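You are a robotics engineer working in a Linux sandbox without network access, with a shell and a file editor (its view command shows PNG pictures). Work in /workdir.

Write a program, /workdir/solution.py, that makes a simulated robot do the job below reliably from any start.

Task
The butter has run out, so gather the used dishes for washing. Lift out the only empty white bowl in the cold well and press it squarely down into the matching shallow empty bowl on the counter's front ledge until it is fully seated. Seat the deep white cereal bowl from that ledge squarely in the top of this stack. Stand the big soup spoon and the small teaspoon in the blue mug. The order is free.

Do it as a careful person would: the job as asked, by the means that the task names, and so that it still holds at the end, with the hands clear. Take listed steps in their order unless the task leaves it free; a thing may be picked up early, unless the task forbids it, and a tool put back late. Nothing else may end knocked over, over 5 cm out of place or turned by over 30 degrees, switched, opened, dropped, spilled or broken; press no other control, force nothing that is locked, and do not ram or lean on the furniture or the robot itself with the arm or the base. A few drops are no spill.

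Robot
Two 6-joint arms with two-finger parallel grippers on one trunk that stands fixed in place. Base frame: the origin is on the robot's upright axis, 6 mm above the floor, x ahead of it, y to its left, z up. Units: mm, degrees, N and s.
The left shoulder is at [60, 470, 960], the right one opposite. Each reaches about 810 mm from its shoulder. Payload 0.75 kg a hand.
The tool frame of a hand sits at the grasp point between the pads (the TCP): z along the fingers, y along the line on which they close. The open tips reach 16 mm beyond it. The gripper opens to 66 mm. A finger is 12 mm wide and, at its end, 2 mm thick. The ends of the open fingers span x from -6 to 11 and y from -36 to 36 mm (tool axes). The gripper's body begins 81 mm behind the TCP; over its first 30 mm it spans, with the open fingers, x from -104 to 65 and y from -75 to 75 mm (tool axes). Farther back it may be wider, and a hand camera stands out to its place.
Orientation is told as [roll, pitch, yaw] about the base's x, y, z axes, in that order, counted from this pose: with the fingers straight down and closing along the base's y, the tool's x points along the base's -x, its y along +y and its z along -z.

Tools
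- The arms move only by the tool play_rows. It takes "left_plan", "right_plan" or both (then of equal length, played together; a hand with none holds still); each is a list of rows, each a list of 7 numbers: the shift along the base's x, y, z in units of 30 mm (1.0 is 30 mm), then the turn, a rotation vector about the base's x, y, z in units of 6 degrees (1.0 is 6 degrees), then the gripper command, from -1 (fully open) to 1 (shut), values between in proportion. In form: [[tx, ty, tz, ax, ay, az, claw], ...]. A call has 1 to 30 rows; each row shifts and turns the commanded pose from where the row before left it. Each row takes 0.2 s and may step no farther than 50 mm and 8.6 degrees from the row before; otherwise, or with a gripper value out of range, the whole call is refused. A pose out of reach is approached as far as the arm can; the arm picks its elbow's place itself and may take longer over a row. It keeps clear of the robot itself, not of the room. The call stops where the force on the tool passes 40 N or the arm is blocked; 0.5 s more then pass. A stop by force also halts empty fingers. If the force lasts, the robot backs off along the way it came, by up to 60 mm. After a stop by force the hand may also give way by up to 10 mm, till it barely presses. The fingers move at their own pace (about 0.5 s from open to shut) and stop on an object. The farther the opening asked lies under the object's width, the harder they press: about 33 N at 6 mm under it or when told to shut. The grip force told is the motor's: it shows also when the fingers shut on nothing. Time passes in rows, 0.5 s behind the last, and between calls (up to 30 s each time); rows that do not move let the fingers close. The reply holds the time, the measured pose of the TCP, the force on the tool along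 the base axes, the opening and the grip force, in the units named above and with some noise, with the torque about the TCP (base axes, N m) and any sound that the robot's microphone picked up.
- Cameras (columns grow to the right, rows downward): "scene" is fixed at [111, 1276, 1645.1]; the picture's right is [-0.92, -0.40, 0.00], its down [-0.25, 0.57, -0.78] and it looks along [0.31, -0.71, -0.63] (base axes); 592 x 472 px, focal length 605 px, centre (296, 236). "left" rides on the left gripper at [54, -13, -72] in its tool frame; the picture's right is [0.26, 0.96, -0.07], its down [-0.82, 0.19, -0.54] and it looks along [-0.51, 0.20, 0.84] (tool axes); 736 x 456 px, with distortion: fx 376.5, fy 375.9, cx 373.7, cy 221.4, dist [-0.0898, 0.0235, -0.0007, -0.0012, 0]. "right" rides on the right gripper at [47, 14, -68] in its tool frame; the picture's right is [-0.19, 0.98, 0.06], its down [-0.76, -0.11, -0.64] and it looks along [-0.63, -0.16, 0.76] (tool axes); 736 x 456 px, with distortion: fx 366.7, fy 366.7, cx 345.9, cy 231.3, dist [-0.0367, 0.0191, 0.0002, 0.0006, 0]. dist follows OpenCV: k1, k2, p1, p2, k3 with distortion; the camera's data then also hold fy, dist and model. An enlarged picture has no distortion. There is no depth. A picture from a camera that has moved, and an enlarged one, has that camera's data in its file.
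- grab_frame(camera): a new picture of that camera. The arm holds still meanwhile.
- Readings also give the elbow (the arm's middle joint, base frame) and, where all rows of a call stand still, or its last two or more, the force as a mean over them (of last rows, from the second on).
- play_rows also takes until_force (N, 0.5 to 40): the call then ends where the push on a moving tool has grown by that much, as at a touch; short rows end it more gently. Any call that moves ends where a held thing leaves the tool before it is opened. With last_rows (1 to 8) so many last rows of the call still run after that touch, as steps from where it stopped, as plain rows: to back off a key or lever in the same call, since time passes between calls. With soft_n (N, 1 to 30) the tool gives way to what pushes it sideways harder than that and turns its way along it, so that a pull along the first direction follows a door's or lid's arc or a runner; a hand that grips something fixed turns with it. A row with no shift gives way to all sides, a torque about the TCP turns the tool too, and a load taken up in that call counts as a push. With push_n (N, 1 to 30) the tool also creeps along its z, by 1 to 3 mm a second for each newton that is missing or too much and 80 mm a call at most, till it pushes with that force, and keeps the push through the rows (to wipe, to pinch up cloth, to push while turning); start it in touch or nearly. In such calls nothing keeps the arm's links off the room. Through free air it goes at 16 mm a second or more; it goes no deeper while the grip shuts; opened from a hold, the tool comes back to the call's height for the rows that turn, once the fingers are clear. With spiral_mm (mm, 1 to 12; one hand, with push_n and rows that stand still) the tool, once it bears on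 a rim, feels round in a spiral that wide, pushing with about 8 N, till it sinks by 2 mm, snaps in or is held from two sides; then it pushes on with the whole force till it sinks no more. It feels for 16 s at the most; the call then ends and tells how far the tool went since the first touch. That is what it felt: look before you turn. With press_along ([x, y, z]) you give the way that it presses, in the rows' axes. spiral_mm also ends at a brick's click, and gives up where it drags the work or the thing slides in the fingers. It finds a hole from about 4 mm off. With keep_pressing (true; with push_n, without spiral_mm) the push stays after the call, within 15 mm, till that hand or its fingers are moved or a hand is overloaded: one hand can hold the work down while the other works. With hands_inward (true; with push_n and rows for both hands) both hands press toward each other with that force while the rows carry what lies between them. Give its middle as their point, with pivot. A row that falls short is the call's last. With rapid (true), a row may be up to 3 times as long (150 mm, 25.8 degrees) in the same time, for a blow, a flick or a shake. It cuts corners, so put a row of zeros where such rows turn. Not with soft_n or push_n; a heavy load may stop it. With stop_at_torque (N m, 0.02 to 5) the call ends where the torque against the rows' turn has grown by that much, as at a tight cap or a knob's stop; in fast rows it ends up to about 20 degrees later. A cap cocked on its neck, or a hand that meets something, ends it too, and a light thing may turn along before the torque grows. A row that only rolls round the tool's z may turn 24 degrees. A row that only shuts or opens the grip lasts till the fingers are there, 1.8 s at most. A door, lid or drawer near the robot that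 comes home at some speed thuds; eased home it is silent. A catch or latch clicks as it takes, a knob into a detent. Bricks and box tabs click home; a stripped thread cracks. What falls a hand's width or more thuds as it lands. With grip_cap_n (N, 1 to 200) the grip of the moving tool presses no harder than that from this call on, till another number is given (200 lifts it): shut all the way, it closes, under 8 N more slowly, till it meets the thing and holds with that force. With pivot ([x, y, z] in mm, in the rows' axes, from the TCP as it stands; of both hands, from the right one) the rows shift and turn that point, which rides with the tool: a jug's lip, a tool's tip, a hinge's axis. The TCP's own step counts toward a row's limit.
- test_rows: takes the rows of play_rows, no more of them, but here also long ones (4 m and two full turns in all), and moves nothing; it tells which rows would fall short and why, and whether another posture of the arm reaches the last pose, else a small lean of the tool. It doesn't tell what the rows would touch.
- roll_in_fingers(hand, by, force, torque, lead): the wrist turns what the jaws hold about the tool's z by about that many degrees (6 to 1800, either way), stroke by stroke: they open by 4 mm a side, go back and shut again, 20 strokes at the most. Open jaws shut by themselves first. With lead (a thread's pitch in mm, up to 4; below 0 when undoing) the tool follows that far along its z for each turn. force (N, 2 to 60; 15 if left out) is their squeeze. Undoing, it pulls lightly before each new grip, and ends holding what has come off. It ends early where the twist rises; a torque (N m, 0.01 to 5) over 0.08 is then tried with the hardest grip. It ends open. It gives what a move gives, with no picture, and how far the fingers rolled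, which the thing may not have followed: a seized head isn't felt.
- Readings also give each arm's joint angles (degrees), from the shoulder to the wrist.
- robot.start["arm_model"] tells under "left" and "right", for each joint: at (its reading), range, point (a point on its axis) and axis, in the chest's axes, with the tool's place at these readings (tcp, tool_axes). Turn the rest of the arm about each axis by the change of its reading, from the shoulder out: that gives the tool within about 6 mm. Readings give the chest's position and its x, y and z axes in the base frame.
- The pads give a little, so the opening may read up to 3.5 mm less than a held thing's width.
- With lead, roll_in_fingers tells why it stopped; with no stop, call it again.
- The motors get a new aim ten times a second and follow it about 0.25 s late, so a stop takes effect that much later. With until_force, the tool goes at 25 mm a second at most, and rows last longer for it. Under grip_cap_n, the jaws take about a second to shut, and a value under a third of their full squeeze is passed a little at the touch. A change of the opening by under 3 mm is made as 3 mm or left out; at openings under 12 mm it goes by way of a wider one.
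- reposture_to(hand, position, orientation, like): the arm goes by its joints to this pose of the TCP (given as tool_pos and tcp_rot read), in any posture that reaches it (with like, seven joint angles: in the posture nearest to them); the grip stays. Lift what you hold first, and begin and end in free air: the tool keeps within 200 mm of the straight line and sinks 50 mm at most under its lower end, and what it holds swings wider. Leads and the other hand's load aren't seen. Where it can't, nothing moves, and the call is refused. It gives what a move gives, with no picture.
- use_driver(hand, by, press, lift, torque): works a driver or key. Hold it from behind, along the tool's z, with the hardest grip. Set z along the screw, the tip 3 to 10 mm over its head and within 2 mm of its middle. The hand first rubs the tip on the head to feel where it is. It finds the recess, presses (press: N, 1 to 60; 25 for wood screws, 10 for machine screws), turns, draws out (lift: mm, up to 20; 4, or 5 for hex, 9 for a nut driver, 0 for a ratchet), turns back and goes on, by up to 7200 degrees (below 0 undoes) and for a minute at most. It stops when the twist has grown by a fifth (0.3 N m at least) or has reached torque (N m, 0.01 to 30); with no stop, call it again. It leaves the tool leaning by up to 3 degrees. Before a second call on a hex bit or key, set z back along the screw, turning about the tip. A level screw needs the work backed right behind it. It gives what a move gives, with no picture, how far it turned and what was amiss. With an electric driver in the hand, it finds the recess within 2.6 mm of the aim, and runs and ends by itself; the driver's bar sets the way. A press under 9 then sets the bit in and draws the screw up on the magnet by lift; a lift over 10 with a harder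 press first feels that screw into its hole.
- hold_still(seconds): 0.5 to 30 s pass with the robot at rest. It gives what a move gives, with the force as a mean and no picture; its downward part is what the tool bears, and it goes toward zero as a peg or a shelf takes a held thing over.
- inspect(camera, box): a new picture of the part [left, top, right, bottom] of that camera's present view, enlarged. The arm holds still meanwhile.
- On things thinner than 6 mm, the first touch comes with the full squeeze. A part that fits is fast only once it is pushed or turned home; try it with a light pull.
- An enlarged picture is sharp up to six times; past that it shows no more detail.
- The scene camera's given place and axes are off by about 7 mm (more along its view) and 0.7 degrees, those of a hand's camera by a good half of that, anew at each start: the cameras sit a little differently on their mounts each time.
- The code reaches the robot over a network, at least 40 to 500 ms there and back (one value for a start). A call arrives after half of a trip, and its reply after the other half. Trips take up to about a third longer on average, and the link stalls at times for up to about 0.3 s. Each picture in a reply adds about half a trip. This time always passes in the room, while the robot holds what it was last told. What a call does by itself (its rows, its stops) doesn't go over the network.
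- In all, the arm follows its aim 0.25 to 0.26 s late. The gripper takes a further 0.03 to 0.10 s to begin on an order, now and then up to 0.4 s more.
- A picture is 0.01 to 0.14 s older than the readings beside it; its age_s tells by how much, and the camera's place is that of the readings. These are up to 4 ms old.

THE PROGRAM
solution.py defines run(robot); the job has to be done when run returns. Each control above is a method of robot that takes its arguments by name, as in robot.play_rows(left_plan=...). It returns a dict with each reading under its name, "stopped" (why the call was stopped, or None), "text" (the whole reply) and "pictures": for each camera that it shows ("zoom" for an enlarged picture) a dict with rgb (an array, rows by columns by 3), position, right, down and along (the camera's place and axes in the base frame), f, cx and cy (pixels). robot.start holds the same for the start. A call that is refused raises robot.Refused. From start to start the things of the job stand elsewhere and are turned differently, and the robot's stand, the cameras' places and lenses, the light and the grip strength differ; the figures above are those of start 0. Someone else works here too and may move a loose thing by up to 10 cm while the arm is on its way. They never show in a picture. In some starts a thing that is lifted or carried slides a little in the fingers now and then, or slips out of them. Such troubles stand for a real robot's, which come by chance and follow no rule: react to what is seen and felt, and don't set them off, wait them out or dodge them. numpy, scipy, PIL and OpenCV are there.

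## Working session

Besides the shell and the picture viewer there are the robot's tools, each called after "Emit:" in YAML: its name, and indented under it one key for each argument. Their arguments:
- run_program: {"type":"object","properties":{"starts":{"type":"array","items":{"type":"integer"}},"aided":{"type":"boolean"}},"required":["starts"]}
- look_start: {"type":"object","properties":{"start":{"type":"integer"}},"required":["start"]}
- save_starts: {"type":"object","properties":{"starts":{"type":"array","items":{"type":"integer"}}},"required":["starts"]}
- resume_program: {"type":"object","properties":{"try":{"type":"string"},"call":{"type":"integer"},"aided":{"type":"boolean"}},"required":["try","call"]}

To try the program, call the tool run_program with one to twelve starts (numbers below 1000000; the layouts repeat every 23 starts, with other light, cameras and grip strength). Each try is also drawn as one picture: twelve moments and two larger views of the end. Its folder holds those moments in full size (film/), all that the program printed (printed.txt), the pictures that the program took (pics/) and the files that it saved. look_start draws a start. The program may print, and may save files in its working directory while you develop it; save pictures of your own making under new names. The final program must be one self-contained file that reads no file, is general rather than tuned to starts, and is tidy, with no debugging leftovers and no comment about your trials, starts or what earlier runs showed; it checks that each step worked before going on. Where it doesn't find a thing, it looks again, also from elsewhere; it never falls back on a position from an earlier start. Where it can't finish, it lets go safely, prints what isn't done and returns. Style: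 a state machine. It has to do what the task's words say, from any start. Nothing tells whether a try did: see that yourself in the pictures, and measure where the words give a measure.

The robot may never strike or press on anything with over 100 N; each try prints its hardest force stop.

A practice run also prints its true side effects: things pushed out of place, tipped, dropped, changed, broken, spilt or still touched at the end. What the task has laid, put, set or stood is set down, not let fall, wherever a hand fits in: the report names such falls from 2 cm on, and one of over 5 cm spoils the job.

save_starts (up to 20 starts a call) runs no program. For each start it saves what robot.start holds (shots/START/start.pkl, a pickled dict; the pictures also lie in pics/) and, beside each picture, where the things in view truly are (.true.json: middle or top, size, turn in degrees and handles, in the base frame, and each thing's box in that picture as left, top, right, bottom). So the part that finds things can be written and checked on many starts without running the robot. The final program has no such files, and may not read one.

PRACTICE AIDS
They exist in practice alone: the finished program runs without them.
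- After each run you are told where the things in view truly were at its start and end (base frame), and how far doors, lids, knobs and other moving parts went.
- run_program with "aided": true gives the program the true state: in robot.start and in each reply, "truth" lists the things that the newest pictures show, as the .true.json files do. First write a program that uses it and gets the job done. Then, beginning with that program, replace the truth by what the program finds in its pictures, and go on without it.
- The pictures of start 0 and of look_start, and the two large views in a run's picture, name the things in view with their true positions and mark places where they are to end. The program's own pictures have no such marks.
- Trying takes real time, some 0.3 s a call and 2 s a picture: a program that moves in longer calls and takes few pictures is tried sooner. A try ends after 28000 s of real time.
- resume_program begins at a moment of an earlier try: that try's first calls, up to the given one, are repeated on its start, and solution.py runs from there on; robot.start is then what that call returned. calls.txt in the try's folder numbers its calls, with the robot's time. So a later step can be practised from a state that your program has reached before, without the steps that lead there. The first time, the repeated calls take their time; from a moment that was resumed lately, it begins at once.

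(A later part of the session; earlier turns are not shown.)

```bash
cd /workdir && cat src/i_job.py
```

```text
# ------------------------------------------------------------------ the job

class Job:
    """The state machine. Each state is a method that returns the next one."""

    MOST_SETBACKS = 8
    SQUARE = 3.0  # the most that a seated bowl may tilt

    def __init__(self, robot):
        self.room = room = Room(robot)
        self.troubles = (Setback, robot.Refused)
        self.todo = {room: self.look_round, room.butter: self.find_bowl, room.cereal: self.find_bowl,
                     **{spoon: self.find_spoon for spoon in room.spoons}}
        self.setbacks = dict.fromkeys(self.todo, 0)
        self.doubted = []
        self.item = self.arm = self.grasp = self.held = self.place = self.missing_at = None

    def run(self):
        state = self.choose
        while state:
            try:
                state = state()
            except self.troubles as trouble:
                print(f"Setback: {trouble}")
                state, self.missing_at = self.recover, getattr(trouble, "place", None)

    def choose(self):
        room = self.room
        for item, state in self.todo.items():
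            waits = room in self.todo or (item is room.cereal and room.stack is room.base)
            if self.setbacks[item] < self.MOST_SETBACKS and (item is room or not waits):
                self.item, self.missing_at = item, self.missing_at if item is self.item else None
                return state
        return self.finish

    def done(self):
        del self.todo[self.item]
        return self.choose

    def doubt(self, place):
        """Turns back for a fresh look at the thing in work, unless one has already shown it in this place."""
        if all(norm(place - other) > 8 for other in self.doubted):
            self.doubted.append(place)
            raise Setback(f"the {self.item.name} is not seen where it was")

    def look_round(self):
        self.room.map_out()
        return self.done

    def find_bowl(self):
        room, bowl = self.room, self.item
        if not bowl.known and not room.seek_fallen(bowl, self.arm):
            return self.count_in_stack
        self.arm = arm = room.use(room.nearest_arm(bowl.rim, room.stack.rim))
        room.locate(bowl, arm)
        self.grasp = bowl_grasp(arm, bowl)
        if self.grasp.clearance < -5:
            raise Setback(f"the {bowl.name} can't be reached")
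        return self.take_bowl

    def take_bowl(self):
        room, arm, bowl, grasp = self.room, self.arm, self.item, self.grasp
        arm.opening = RIM_GAP
        arm.travel(arm.raised(grasp.pose, 150), 20)
        if not arm.lower(grasp.pose, (110, 75, 45)):
            raise Setback(f"the way down to the {bowl.name} is blocked")
        if not (room.stands_still(bowl, room.zoom(bowl.rim, 130)) or room.stands_still(bowl, room.shoot(arm.side))):
            self.doubt(bowl.rim)
        if not arm.lower(grasp.pose, (20, 6, 0)):
            raise Setback(f"the fingers don't get over the {bowl.name}'s rim")
        self.held = grasp.held.shifted(arm.pose.local(grasp.pose.p) * [1, 0, 1])
        arm.grip(0)
        arm.load, bowl.known = self.held.apply(bowl.shape.skin), False
        arm.lift((25, 60, 120, 190) if bowl.height < 0 else (25, 50))
        return self.carry_bowl

    def carry_bowl(self):
        room, arm, bowl = self.room, self.arm, self.item
        for _ in range(4):
            seat = room.stack.rim + UP * bowl.shape.nesting
            self.place = placing_pose(room, arm, self.held, all_round(seat), room.stack, 80)
            tool = self.place.times(self.held.inverse())
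            arm.travel(tool.shifted(UP * 80), 20)
            arm.lower(tool, (60,))
            held, seen = room.held_bowl(arm, bowl.shape, self.held)
            if held:
                self.held, arm.load = held, held.apply(bowl.shape.skin)
            if not seen:
                room.find_again(room.stack, arm)
            if norm(level(room.stack.rim - seat)) < 15:
                return self.nest_bowl
        raise Setback(f"the {room.stack.name} doesn't stand still")

    def nest_bowl(self):
        room, arm, bowl = self.room, self.arm, self.item
        seat = room.stack.rim + UP * bowl.shape.nesting
        tool = Pose(seat, self.place.R).times(self.held.inverse()).shifted(UP * max(16 - bowl.shape.nesting, 1))
        above = arm.pose.apply(self.held.p)[2] - seat[2]
        if not arm.lower(tool, [height for height in (45, 30, 18) if height < above] + [10]):
            raise Setback(f"the {bowl.name} doesn't go into the stack")
        arm.lower(tool, (4, 0))
        arm.let_go(arm.gap + 10, 50)
        arm.lift((50,))
        return self.count_in_stack

    def count_in_stack(self):
        self.room.add_to_stack(self.item)
        self.todo[self.item] = self.square_bowl
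        return self.square_bowl

    def square_bowl(self):
        """Eases down the high side of a bowl that sits askew."""
        room, bowl = self.room, self.item
        pose = room.top_of_stack(self.arm)
        if pose.tilt > self.SQUARE:
            high = unit(np.cross(np.cross(pose.R[:, 2], UP), pose.R[:, 2]))
            with self.fingers_over(pose.p + high * (bowl.shape.radius - 2), bearing(high) + np.array([0, 180])) as tool:
                self.arm.ease_down(tool.p[2] - high[2] * bowl.shape.radius)
            room.top_of_stack(self.arm)
        return self.press_bowl

    def press_bowl(self):
        room, arm, bowl = self.room, self.arm, self.item
        with self.fingers_over(bowl.rim - UP * bowl.shape.depth, range(0, 360, 10)) as tool:
            arm.press(18, 3)
            above_seat = arm.pose.p[2] - tool.p[2]
        if abs(above_seat) > 7:
            raise Setback(f"the {bowl.name} is not felt at the depth of its seat")
        if room.top_of_stack(arm).tilt > self.SQUARE:
            raise Setback(f"the {bowl.name} sits askew")
        return self.done

    @contextlib.contextmanager
    def fingers_over(self, point, yaws):
        """Holds the shut fingers just over a point of the stack; gives the tool's pose with them on it."""
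        room, arm = self.room, self.arm
        tips = Pose(np.array([2.5, 0, TIP]), FINGERS_DOWN)
        lean = arm.raised(Pose(point, turn([0, 0, arm.bearing_to(point)]) @ FINGERS_DOWN), 110).R
        lean = turn(1.3 * swing_between(-UP, lean[:, 2]))
        places = [Pose(point, lean @ turn([0, 0, yaw])) for yaw in yaws]
        tool = placing_pose(room, arm, tips, places, room.stack, 60).times(tips.inverse())
        clear = max(room.stack.rim[2] - point[2], 0) + 45
        arm.opening = 0
        arm.travel(arm.raised(tool, clear), 20)
        arm.lower(tool, (25, 12))
        yield tool
        arm.lift((30, clear))

    def find_spoon(self):
        room, spoon, near = self.room, self.item, self.missing_at
        if near is not None and norm(level(near - room.mug.rim)) < MUG_BORE:
            self.place = standing_poses(spoon.shape, room.mug, ways=[unit(level(self.arm.pose.p - near))])[0]
            return self.count_in_mug
        if not spoon.pose and not room.seek_spoons(spoon, near):
            if not spoon.hunches:
                raise Setback(f"the {spoon.name} is not found")
            spoon.pose = max(spoon.hunches, key=lambda hunch: hunch[0])[1]
        arm = room.nearest_arm(spoon.pose.p)
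        with contextlib.suppress(Setback):
            arm = spoon_plan(room, spoon)[0]
        self.arm = room.use(arm)
        room.locate_spoon(spoon, arm)
        taker, self.grasp, self.place = spoon_plan(room, spoon, arm)
        if taker is not arm:
            raise Setback(f"the {spoon.name} lies better for the other arm")
        return self.take_spoon

    def take_spoon(self):
        room, arm, spoon, self.held = self.room, self.arm, self.item, self.grasp.held
        arm.opening = HANDLE_GAP
        arm.travel(arm.raised(self.grasp.pose, 110), 20)
        if not arm.lower(self.grasp.pose, (75, 45)):
            raise Setback(f"the way down to the {spoon.name} is blocked")
        if not room.sight_handle(spoon, room.shoot(arm.side)):
            self.doubt(spoon.pose.p)
        arm.lower(spoon.pose.times(self.held.inverse()), (25, 12, 6))
        arm.press(3, 1.6)
        arm.grip(0)
        arm.load, spoon.pose = self.held.apply(spoon.shape.outline[::3]), None
        arm.lift((20, 45))
        return self.shift_spoon if self.place else self.carry_spoon

    def shift_spoon(self):
        self.set_down(self.place.times(self.held.inverse()))
        self.item.pose, self.missing_at = self.place, None
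        self.setbacks[self.item] += 0.5
        return self.choose

    def set_down(self, tool):
        arm = self.arm
        arm.travel(arm.raised(tool, 45), 20)
        arm.lower(tool, (25, 12, 6))
        arm.press(3, 1.6)
        arm.let_go(arm.gap + 16, 40)

    def carry_spoon(self):
        room, arm, spoon, mug = self.room, self.arm, self.item, self.room.mug
        for _ in range(4):
            rim = mug.rim
            places = standing_poses(spoon.shape, mug, 8 * room.free_side_of_mug())
            self.place = placing_pose(room, arm, self.held, places, mug, OVER_MUG)
            tool = self.place.times(self.held.inverse())
            arm.travel(arm.raised(tool, OVER_MUG + 20), 20)
            arm.lower(tool, (OVER_MUG,))
            if not room.observe(room.zoom(rim + UP * 60, 170), [mug]):
                room.find_again(mug, arm)
            self.place = self.place.shifted(mug.rim - rim)
            if norm(mug.rim - rim) < 10:
                return self.stand_spoon
        raise Setback("the mug doesn't stand still")

    def stand_spoon(self):
        """Lowers a spoon into the mug, working it past one that is already there."""
        room, arm, spoon = self.room, self.arm, self.item
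        if not arm.lower(self.place.times(self.held.inverse()), (MUG_DEPTH + 8, 78, 60)):
            raise Setback(f"the {spoon.name} doesn't go into the mug")
        rim = room.mug.rim
        room.observe(room.zoom(rim, 170), [room.mug])
        if norm(room.mug.rim - rim) > 15:
            raise Setback("the mug has been moved")
        free, ahead = room.free_side_of_mug(), unit(level(self.place.R[:, 2]))
        for step in np.array([0, 7, 14]) * (1 if free @ ahead > -0.3 else -0.7):
            self.place = standing_poses(spoon.shape, room.mug, 8 * free + step * ahead, ways=[-ahead])[0]
            tool = self.place.times(self.held.inverse())
            if arm.lower(tool, (40, 24, 11)):
                arm.lower(tool, (4, 0))
                break
        if arm.pose.p[2] - tool.p[2] > 30:
            raise Setback(f"the {spoon.name} doesn't get down to the mug's floor")
        arm.let_go(arm.gap + 16, 60)
        arm.lift((50,))
        return self.count_in_mug

    def count_in_mug(self):
        self.item.pose, self.item.in_mug = self.place, True
        self.todo[self.item] = self.check_spoon
        return self.check_spoon

    def check_spoon(self):
        """Makes sure that a spoon stands in the mug: it is seen there, or else nowhere on the ledge."""
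        room, arm, spoon = self.room, self.room.use(self.arm), self.item
        for spin in (0, 60, -60):
            side = bearing(-spoon.pose.R[:, 0]) - arm.bearing_to(room.mug.rim)
            view = (spoon.pose.apply(spoon.shape.handle_point(25)), 270, spin, *(30 * heading(side + spin)[:2]))
            picture = room.look(arm, *view)
            room.observe(picture, [room.mug])
            if room.sight_in_mug(spoon, picture):
                return self.done
        room.locate(room.mug, arm)
        lying = Spoon(spoon.name, spoon.shape)
        if room.seek_spoons(lying, room.mug.rim):
            spoon.pose, spoon.in_mug, self.todo[spoon] = lying.pose, False, self.find_spoon
            raise Setback(f"the {spoon.name} has missed the mug")
        print(f"The {spoon.name} is not clearly seen in the mug, but lies nowhere else.")
        return self.done

    def recover(self):
        """Puts back what is still held and gets the hand clear."""
        self.setbacks[self.item] += 1
        arm = self.arm
        if arm:
            with contextlib.suppress(*self.troubles):
                if len(arm.load):
                    self.missing_at = self.grasp.pose.p
                    self.set_down(self.grasp.pose)
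            with contextlib.suppress(*self.troubles):
                arm.load = NO_LOAD
                while arm.pose.p[2] < self.room.survey.counter + 120 and arm.lift((50,)) > 10:
                    pass
        return self.choose

    def finish(self):
        for arm in self.room.arms.values():
            with contextlib.suppress(*self.troubles):
                self.room.park(arm)
        left = [item.name for item in self.todo if item is not self.room]
        print("Not done: " + ", ".join(left) if left else "All done.")


def run(robot):
    Job(robot).run()
```

```bash
cd /workdir && cat src/g_room.py
```

```text
# ------------------------------------------------------------------ looking round

def well_edge(pictures, middle, inward):
    """The well's near edge, where the dark ledge ends: a point on it and the way across."""
    angle, distance = bearing(inward), 130.0
    shades = [np.log(blur(picture.rgb.mean(2), 1.0) + 10) for picture in pictures]
    for angles, distances, step in ((np.arange(-45, 46, 1.5), np.arange(-70, 100, 3.0), 5.0),
                                    (np.arange(-2, 2.1, 0.25), np.arange(-6, 6.1, 0.5), 1.2)):
        ways = heading(angle + angles)[:, None, None]
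        feet = middle - ways * (distance + distances)[:, None, None]
        lines = feet + np.cross(UP, ways) * np.arange(-250, 251, 10.0)[:, None]
        score, count = 0, 1
        for picture, shade in zip(pictures, shades):
            before, beyond = lines - ways * step, lines + ways * step
            seen = picture.sees(before) & picture.sees(beyond) & (((feet - picture.pose.p) * ways).sum(-1) > 0)
            rise = np.clip(picture.sample(shade, beyond) - picture.sample(shade, before), -1.5, 1.5)
            score, count = score + (rise * seen).sum(2), count + seen.sum(2)
        best = np.unravel_index(score.argmax(), score.shape)
        if score[best] < 0.3 * count[best] + 5:
            raise Setback("the well's edge is not seen")
        angle, distance = angle + angles[best[0]], distance + distances[best[1]]
    return middle - heading(angle) * distance, heading(angle)


def mug_handle(pictures, mug):
    """The way the mug's handle points: where it is blue beside the mug in all pictures."""
    bend = np.radians(np.arange(-60, 61, 20))[:, None, None]
    points = mug.rim + AROUND * (MUG.radius + 4 + 27 * np.cos(bend)) + UP * (29 * np.sin(bend) - 42)
    blue, count = 0, 3
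    for picture in pictures:
        seen = picture.without([mug.hull]).sees(points)
        blue += (np.clip(blueness(picture.sample(blur(picture.rgb, 1.0), points)), -0.05, 0.15) * seen).sum(0)
        count += seen.sum(0)
    return AROUND[gaussian_filter1d(blue / count, 2, mode="wrap").argmax()]


class Room:
    """Takes the pictures and keeps track of where things are."""

    def __init__(self, robot):
        self.robot = robot
        self.survey = Survey({side: Kinematics(robot.start, side) for side in SIDES})
        self.arms = {side: Arm(robot, side, self.survey, self.obstacles) for side in SIDES}
        self.scene = Picture(robot.start["pictures"]["scene"], "scene")
        self.base = Dish(self.survey, "shallow bowl", SHALLOW)
        self.cereal = Dish(self.survey, "cereal bowl", DEEP)
        self.butter = Dish(self.survey, "butter bowl", SHALLOW, WELL_GUESS)
        self.mug = Dish(self.survey, "blue mug", MUG)
        self.dishes = [self.base, self.cereal, self.butter, self.mug]
        self.spoons = [Spoon("teaspoon", TEASPOON), Spoon("soup spoon", SOUP_SPOON)]
        self.stack = self.base
        self.counter, self.handle, self.others, self.calibrated = None, None, {}, []

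    @property
    def known(self):
        return [dish for dish in self.dishes if dish.known]

    @property
    def on_ledge(self):
        return [dish for dish in self.known if dish.height > 0]

    def on_counter(self, point):
        return level(point) + UP * self.survey.counter

    def things(self):
        """The shapes of the loose things, by name."""
        things = {dish.name: Drum(dish.rim, dish.shape.radius) for dish in self.known}
        things.update({spoon.name: spoon.rod for spoon in self.spoons if spoon.pose})
        if self.mug.known and self.handle is not None:
            for down in (22, 45, 66):
                root = self.mug.rim - UP * down + self.handle * (MUG.radius + 12)
                things["handle", down] = Rod(root, root + self.handle * 13, 15)
        return {**things, **self.others}

    def obstacles(self, side=None):
        """The things and the counter and, for the arm on one side, the other arm."""
        obstacles = {**self.things(), "counter": self.counter or Drum(self.on_counter(UP), 5000)}
        for other in self.arms.values():
            if side and other.side != side:
                _, elbow, wrist = other.kinematics.chain(other.told_joints)
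                obstacles.update(arm=Rod(elbow, wrist, 50), hand=Rod(wrist, other.told.apply([0, 0, -80]), 120))
        return obstacles

    def shoot(self, camera, box=None):
        if box:
            data = self.robot.inspect(camera=camera, box=box)["pictures"]["zoom"]
        else:
            data = self.robot.grab_frame(camera=camera)["pictures"][camera]
        arm = self.arms.get(camera)
        picture = Picture(data, camera, arm.told, arm.told_joints, arm.gap) if arm else Picture(data, camera)
        picture.pose = self.survey.camera_pose(picture)
        if camera == "scene":
            for arm in self.arms.values():
                picture.hide_balls(arm.body(arm.pose) + [0, 0, 0, 5])
                for finger in arm.pose.apply(finger_sections(arm.gap, 4)):
                    picture.hide(np.vstack(finger))
        return picture

    def zoom(self, point, half):
        """An enlarged picture of the scene camera's, `half` to each side of a point."""
        self.scene.pose = self.survey.camera_pose(self.scene)
        reach = np.minimum(half / self.scene.pixel_size(point) / self.scene.size[1], 0.49) * self.scene.size
        middle = np.clip(self.scene.project(point), reach, self.scene.size - reach)
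        return self.shoot("scene", [int(v) for v in (*(middle - reach), *(middle + reach))])

    def look(self, arm, target, distance, *angles):
        if not len(arm.load):
            arm.opening = FULL_GAP
        arm.travel(arm.view_of(target, distance, *angles))
        return self.shoot(arm.side)

    def park(self, arm):
        rest = Pose(arm.kinematics.shoulder + [240, 0, 200], FINGERS_DOWN)
        if norm(arm.pose.p - rest.p) > 25:
            arm.travel(rest, 50)

    def use(self, arm):
        """Makes an arm ready for work, with the other one out of its way."""
        for other in self.arms.values():
            if other is not arm:
                self.park(other)
        if self.calibrated and arm not in self.calibrated:
            self.calibrate(arm)
        return arm

    def nearest_arm(self, *points):
        return min(self.arms.values(),
                   key=lambda arm: max(map(arm.distance_to, points)) - 150 * (arm in self.calibrated))

    def sweep(self, targets):
        """Yields a hand's picture of each of these places that can be viewed, and the place."""
        for target in targets:
            arm = self.nearest_arm(target)
            if arm.distance_to(target) < 850:
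                yield self.look(self.use(arm), target, 330), target

    def is_free(self, rim, dish):
        """Whether no other dish is known to be where this one would have its rim."""
        share = 0.25 if dish.fallen else 0.8
        return all(norm(level(rim - other.rim)) > share * (dish.shape.radius + other.shape.radius)
                   or abs(rim[2] - other.rim[2]) > 90 for other in self.known if other is not dish)

    def spot_dishes(self, picture, centre, half, dishes):
        """Searches a picture for those of the dishes whose places aren't known."""
        for dish in dishes:
            if dish.known:
                continue
            if self.stack.known and picture.camera == "scene":
                centre, half = self.stack.rim, 520
            at = self.on_counter(centre) + UP * dish.height
            if dish is self.mug:
                fits = filter(None, [mug_in(picture, at, half)])
            elif dish.height < 0:
                fits = [fit for score, fit in bowls_in(picture, [SHALLOW], at, half)
                        if score > 0.25 and is_empty(picture, SHALLOW, fit.pose)
                        and self.is_free(picture.onto(fit.pose.p, at[2] + 145), dish)]
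            else:
                fits = [fit for score, fit in bowls_in(picture, [SHALLOW, DEEP], at, half) if score > 0.42]
            for fit in fits:
                if not dish.known and self.is_free(fit.pose.p, dish):
                    dish.put(fit.pose, dish.height, 2 if dish is self.mug else 15)
                    dish.note(picture, fit)
        self.survey.solve()
        return all(dish.known for dish in dishes)

    def seek_dishes(self, dishes):
        """Searches for dishes with the scene camera, and then with the hands' from place to place."""
        ahead = np.array([500.0, 0, 0])
        if self.spot_dishes(self.shoot("scene"), ahead, 1000, dishes):
            return
        places = [self.on_counter(arm.kinematics.shoulder + heading(way) * far)
                  for arm in self.arms.values() for way in (-40, 0, 40) for far in (400, 600)]
        near = self.known[0].rim if self.known else ahead
        for picture, place in self.sweep(sorted(places, key=lambda place: norm(place - near))):
            if self.spot_dishes(picture, place, 350, dishes):
                return
        raise Setback("not found: " + ", ".join(dish.name for dish in dishes if not dish.known))

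    def unhidden(self, dish, picture):
        """The picture without the parts in which the ledge or a nearer dish hides this one."""
        eye = picture.pose.p
        hulls = [other.hull for other in self.on_ledge if norm(other.rim - eye) < norm(dish.rim - eye)]
        return picture.without(hulls + (self.counter.tiles if self.counter and dish.height < 0 else []))

    def sight(self, dish, picture, reach, rise, least):
        """How a picture shows a dish that is within `reach` of its known place, or None."""
        picture, swing = self.unhidden(dish, picture), turn_vector(dish.pose.R)
        if picture.sees(dish.pose.apply(AROUND * dish.shape.radius)).mean() < least - reach / 300:
            return None
        rise, tilt = (30, 5) if dish.fallen else (rise, 2)
        for score, pose in ring_candidates(picture, dish.shape, dish.rim, reach, rise, 3, swing):
            fit = fit_vessel(picture, dish.shape, pose, shift=(60, 60, rise), tilt=tilt)
            if not (fit and fit.seen > least and self.is_free(fit.pose.p, dish)
                    and abs(fit.pose.p[2] - dish.rim[2]) < 2 * rise + 10):
                continue
            if dish is self.mug and norm(pose.p - dish.rim) > 45 and wall_blueness(picture, pose.p) < 0.03:
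                continue
            if dish.height > 0 and fit.support > 0.65:
                return fit
            if dish.height < 0 and fit.support + score / fit.seen > 0.85 and is_empty(picture, dish.shape, fit.pose):
                return fit
        return None

    def observe(self, picture, dishes, reach=115.0, rise=10.0, least=0.4):
        """Learns from a picture where these dishes stand. Returns those that it shows."""
        fits = {dish: self.sight(dish, picture, reach, rise, least) for dish in dishes}
        notes = {dish: dish.note(picture, fit) for dish, fit in fits.items() if fit}
        self.survey.solve()
        for dish, sighting in notes.items():
            dish.known = True
            if norm(np.cross(self.survey.difference(sighting)[:3], unit(dish.rim - picture.pose.p))) > 5:
                self.survey.sightings = [s for s in self.survey.sightings if s is not sighting]
                dish.put(sighting.fit.pose, dish.height, 2)
                dish.note(picture, sighting.fit)
                self.survey.solve()
                if dish is self.mug and self.handle is not None:
                    self.handle = mug_handle([picture], dish)
        picture.pose = self.survey.camera_pose(picture)
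        return list(notes)

    def locate(self, dish, arm):
        """Finds a dish afresh: about where it was, else wherever it is."""
        for view in ((300, 0, 10, 0), (330, 60, 10, 15), (300, -60, 20, -10)):
            if dish in self.observe(self.look(arm, dish.rim, *view), self.known):
                return
            if not self.observe(self.zoom(dish.rim, 220), [dish], 160):
                break
        self.park(arm)
        if not self.observe(self.zoom(dish.rim, 220), [dish], 160):
            dish.known = False
            self.seek_dishes([dish])
            self.observe(self.look(arm, dish.rim, 300), self.known)

    def find_again(self, dish, arm):
        """Finds a dish that a laden arm hides, and brings the arm back if the dish is where it was."""
        pose, rim = arm.pose, dish.rim
        arm.travel(arm.aside(self.sight_line(rim)), 20)
        if not self.observe(self.zoom(rim, 220), [dish], 160):
            raise Setback(f"the {dish.name} is not seen")
        if norm(dish.rim - rim) < 15:
            arm.travel(pose, 20)

    def seek_fallen(self, bowl, arm):
        """Searches along the way of a bowl that has left the hand. Returns whether it lies outside the stack."""
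        lost = self.on_counter(arm.pose.p)
        self.park(arm)
        middle = (lost + self.on_counter(bowl.rim)) / 2
        places = [bowl.rim + UP * 15, lost + UP * 75, middle - UP * 70, self.stack.rim + UP * 15]
        views = itertools.chain(((self.zoom(place, 240), place) for place in places), self.sweep(places))
        for picture, place in views:
            self.observe(picture, self.on_ledge, 45)
            for fit in fallen_bowls_in(picture, bowl.shape, place, 160):
                rim = fit.pose.p
                if all(norm(np.cross(rim - dish.rim, unit(rim - picture.pose.p))) > 35 for dish in self.known):
                    bowl.fallen = True
                    bowl.put(fit.pose, rim[2] - self.survey.counter, 20)
                    bowl.note(picture, fit)
                    self.observe(self.zoom(rim, 130), [bowl], 30)
                    return True
        return False

    def sight_line(self, point):
        return Rod(point, self.scene.pose.p, 0)

    def stands_still(self, dish, picture):
        """Whether a picture shows enough of a dish's outline just where it is known to be."""
        fit = fit_vessel(self.unhidden(dish, picture), dish.shape, dish.pose, 7, (3, 3, 2), 0.5)
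        return bool(fit) and fit.support > 0.6 and norm(fit.pose.p - dish.rim) < 8

    def calibrate(self, arm):
        """Looks at the ledge from several sides, which shows the errors of the arm's readings."""
        dishes = sorted(self.on_ledge, key=lambda dish: abs(arm.distance_to(dish.rim) - 450))
        dishes = dishes[:1] + [dish for dish in dishes[1:] if arm.distance_to(dish.rim) < 750]
        pictures, sightings = [], 0
        for k, view in enumerate(((330, 0, 15, 0), (300, 65, 0, 20), (270, 110, 30, 0),
                                  (280, -10, -5, -22), (270, -75, 25, -10), (250, 0, 35, 15))):
            with contextlib.suppress(Setback):
                pictures.append(self.look(arm, dishes[k % len(dishes)].rim, *view))
                sightings += len(self.observe(pictures[-1], self.on_ledge, 115, 30 if sightings < 4 else 10))
        if sightings < 3:
            raise Setback(f"the {arm.side} camera doesn't see the dishes")
        for picture in pictures:
            picture.pose = self.survey.camera_pose(picture)
        self.calibrated.append(arm)
        return pictures

    def tell_bowls_apart(self):
        """Of the two bowls on the ledge, the one with the higher rim is the cereal bowl."""
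        if self.base.height > self.cereal.height:
            bowls, poses = (self.base, self.cereal), (self.cereal.pose, self.base.pose)
            self.survey.sightings = [s for s in self.survey.sightings if s.size not in [b.name for b in bowls]]
            for bowl, pose in zip(bowls, poses):
                bowl.put(pose, bowl.shape.height, 15)
            for bowl in bowls:
                self.observe(self.zoom(bowl.rim, 120), [bowl], 40, 25)
            return True
        return False

    def map_out(self):
        """Finds the dishes, the well's edge and the mug's handle."""
        self.seek_dishes(self.dishes)
        for dish in self.dishes:
            self.observe(self.zoom(dish.rim, dish.shape.radius + 45), [dish], 60, 25)
        self.tell_bowls_apart()
        well = self.zoom(self.butter.rim, 240)
        pictures = self.calibrate(self.use(self.nearest_arm(self.butter.rim)))
        if self.tell_bowls_apart():
            for picture in pictures:
                self.observe(picture, [self.base, self.cereal])
        for dish in self.on_ledge:
            dish.expect(dish.pose, dish.shape.height, 0.7)
        self.survey.solve()
        for picture in (well, *pictures):
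            picture.pose = self.survey.camera_pose(picture)
        self.counter = Counter(*well_edge([p.without([dish.hull for dish in self.on_ledge]) for p in pictures],
                                          self.on_counter(self.butter.rim),
                                          self.butter.rim - (self.base.rim + self.cereal.rim) / 2))
        self.handle = mug_handle(pictures, self.mug)
        self.spot_food(well)

    def spot_food(self, picture):
        """Notes the heaped bowls round the butter bowl, and the trays at its foot."""
        rim = self.butter.rim
        self.others["food"] = Drum(rim - UP * 10, 1000)
        picture = self.unhidden(self.butter, picture).without([self.butter.hull])
        heaps = [(score, other.p) for score, other in ring_candidates(picture, SHALLOW, rim, 230, 2, 4)
                 if 1.9 < norm(other.p - rim) / SHALLOW.radius < 3.2 and self.counter.beyond_edge(other.p) > 50
                 and not is_empty(picture, SHALLOW, other)]
        for k, (score, other) in enumerate(heaps):
            if score > max(0.2, 0.8 * heaps[0][0]):
                self.others["heaped bowl", k] = Drum(other + UP * 35, SHALLOW.radius)

    def held_bowl(self, arm, shape, held):
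        """How the scene camera shows a bowl to sit in a hand, or None; it also finds the stack again."""
        guess = arm.pose.times(held)
        picture = self.zoom((guess.p + self.stack.rim) / 2, 170)
        fit = fit_tilted(picture, shape, guess, arm.pose.p, (4, 4, 3), 0.7)
        hull = (fit.pose if fit else guess).apply(shape.skin * 1.05)
        seen = self.observe(picture.without([hull]), [self.stack], least=0.25)
        return (arm.pose.inverse().times(fit.pose) if fit else None), bool(seen)

    def add_to_stack(self, bowl):
        bowl.shape, bowl.fallen = bowl.shape.nested_in(self.stack.shape), False
        bowl.put(self.stack.pose, bowl.shape.height, 2)
        self.stack.known, self.stack = False, bowl

    def top_of_stack(self, arm):
        """The pose of the stack's top bowl, from the far half of its rim, where no other rim is beside it."""
        bowl = self.stack
        self.park(arm)
        for view in (None, (300, 0, 40, 0), (300, 40, 25, 25)):
            picture = self.look(arm, bowl.rim, *view) if view else self.zoom(bowl.rim, 130)
            self.observe(picture, [bowl])
            near = bowl.shape.skin[bowl.shape.skin @ unit(level(picture.pose.p - bowl.rim)) > 10]
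            fit = fit_tilted(picture.without([bowl.rim + 1.15 * near]), bowl.shape, bowl.pose, bowl.rim + UP * 25,
                             (10, 10, 3), 0.78)
            if fit and fit.seen > 0.4:
                return fit.pose
        self.locate(bowl, arm)
        raise Setback(f"it can't be seen how the {bowl.name} sits")

    def spot_spoons(self, picture, centre, half, spoons, least=0.42):
        """Searches a picture for these spoons lying on the counter. Returns those that it shows."""
        others = [spoon for spoon in self.spoons if spoon.pose and spoon not in spoons]
        picture = picture.without([thing.hull for thing in self.on_ledge + others])
        rated = [(fit.quality - 0.05 * sum(norm(fit.pose.p - place) < 15 for place in spoon.missed_at), fit.pose, spoon)
                 for spoon in spoons
                 for fit in spoons_in(picture, spoon.shape, self.on_counter(centre), half, self.counter.bears)]
        found = []
        for quality, pose, spoon in sorted(rated, key=lambda entry: -entry[0]):
            if quality > 0.24 and spoon not in found and all(other.rod.distance(pose.p) > 5 for other in found):
                spoon.hunches.append((quality, pose))
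                if quality > least:
                    spoon.pose, spoon.in_mug = pose, False
                    found.append(spoon)
        return found

    def seek_spoons(self, wanted, near=None):
        """Searches for a spoon round a place and then all along the ledge; notes the other one on the way."""
        counter = self.counter
        middle = self.on_counter(self.mug.rim - counter.inward * counter.beyond_edge(self.mug.rim))
        away = counter.along * np.sign((self.mug.rim - self.stack.rim) @ counter.along)
        axes = np.array([away, -counter.inward * counter.LEDGE_DEPTH])
        first = [] if near is None else self.on_counter(near) + [(0, 0), (-90, 0.15), (90, -0.15)] @ axes
        zooms = ((self.zoom(place, 190), place) for place in middle + [(-20, 0.6), (220, 0.5)] @ axes)
        places = middle + [(280, 0.7), (60, 0.75), (-150, 0.75), (190, 0.3), (0, 0.2), (420, 0.4), (200, -0.2),
                           (-320, 0.7), (-250, 0.2), (-520, 0.5)] @ axes
        wanted.hunches = []
        for picture, place in itertools.chain(self.sweep(first), zooms, self.sweep(places)):
            self.observe(picture, self.on_ledge)
            missing = [spoon for spoon in self.spoons if not spoon.pose and spoon is not wanted]
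            if wanted in self.spot_spoons(picture, place, 180, [wanted, *missing]):
                return True
        return False

    def locate_spoon(self, spoon, arm):
        """Finds a spoon afresh from close by, first with its length across the picture."""
        place = spoon.pose.p
        across = (bearing(spoon.pose.R[:, 0]) - arm.bearing_to(place)) % 180 - 90
        for view in ((280, 0.7 * across), (310, 0, 25)):
            picture = self.look(arm, place, *view)
            self.observe(picture, self.on_ledge)
            if self.spot_spoons(picture, place, 25, [spoon], 0.35) or self.spot_spoons(picture, place, 130, [spoon]):
                return
        spoon.missed_at.append(place)
        spoon.pose = None
        raise Setback(f"the {spoon.name} is not where it was", place)

    def free_side_of_mug(self):
        """The way from the mug's middle that leads away from a spoon standing in it."""
        return sum((unit(level(spoon.pose.R[:, 2])) for spoon in self.spoons if spoon.in_mug), ZERO)

    def sight_in_mug(self, spoon, picture):
        """Whether a picture shows a spoon's handle sticking out of the mug; notes which way it leans."""
        others = [other.hull for other in self.spoons if other.pose and other is not spoon]
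        picture = picture.without([self.mug.hull, *others])
        back = level(-spoon.pose.R[:, 2])
        fits = [fit_spoon(picture, spoon.shape, standing_poses(spoon.shape, self.mug, -slid * way, -8, [way])[0])
                for way in heading(bearing(back) + np.arange(-72, 73, 6.0)) for slid in range(-10, 31, 10)]
        fit = max(fits, key=lambda fit: fit.handle - angle_between(level(-fit.pose.R[:, 2]), back) / 900)
        if fit.handle > 0.42:
            spoon.pose = fit.pose
        return fit.handle > 0.42

    def sight_handle(self, spoon, picture):
        """Corrects a spoon's place sideways from a close picture. Returns whether its handle is there."""
        fit = max((fit_spoon(picture, spoon.shape, spoon.pose.shifted(spoon.pose.R[:, 1] * aside))
                   for aside in (-10, -5, 0, 5, 10)), key=lambda fit: fit.handle)
        if fit.handle < 0.3:
            return False
        point = spoon.shape.handle_point(HANDLE_SHARE * spoon.shape.length)
        spoon.pose = spoon.pose.shifted(spoon.pose.R[:, 1] * spoon.pose.local(fit.pose.apply(point))[1])
        return True
```

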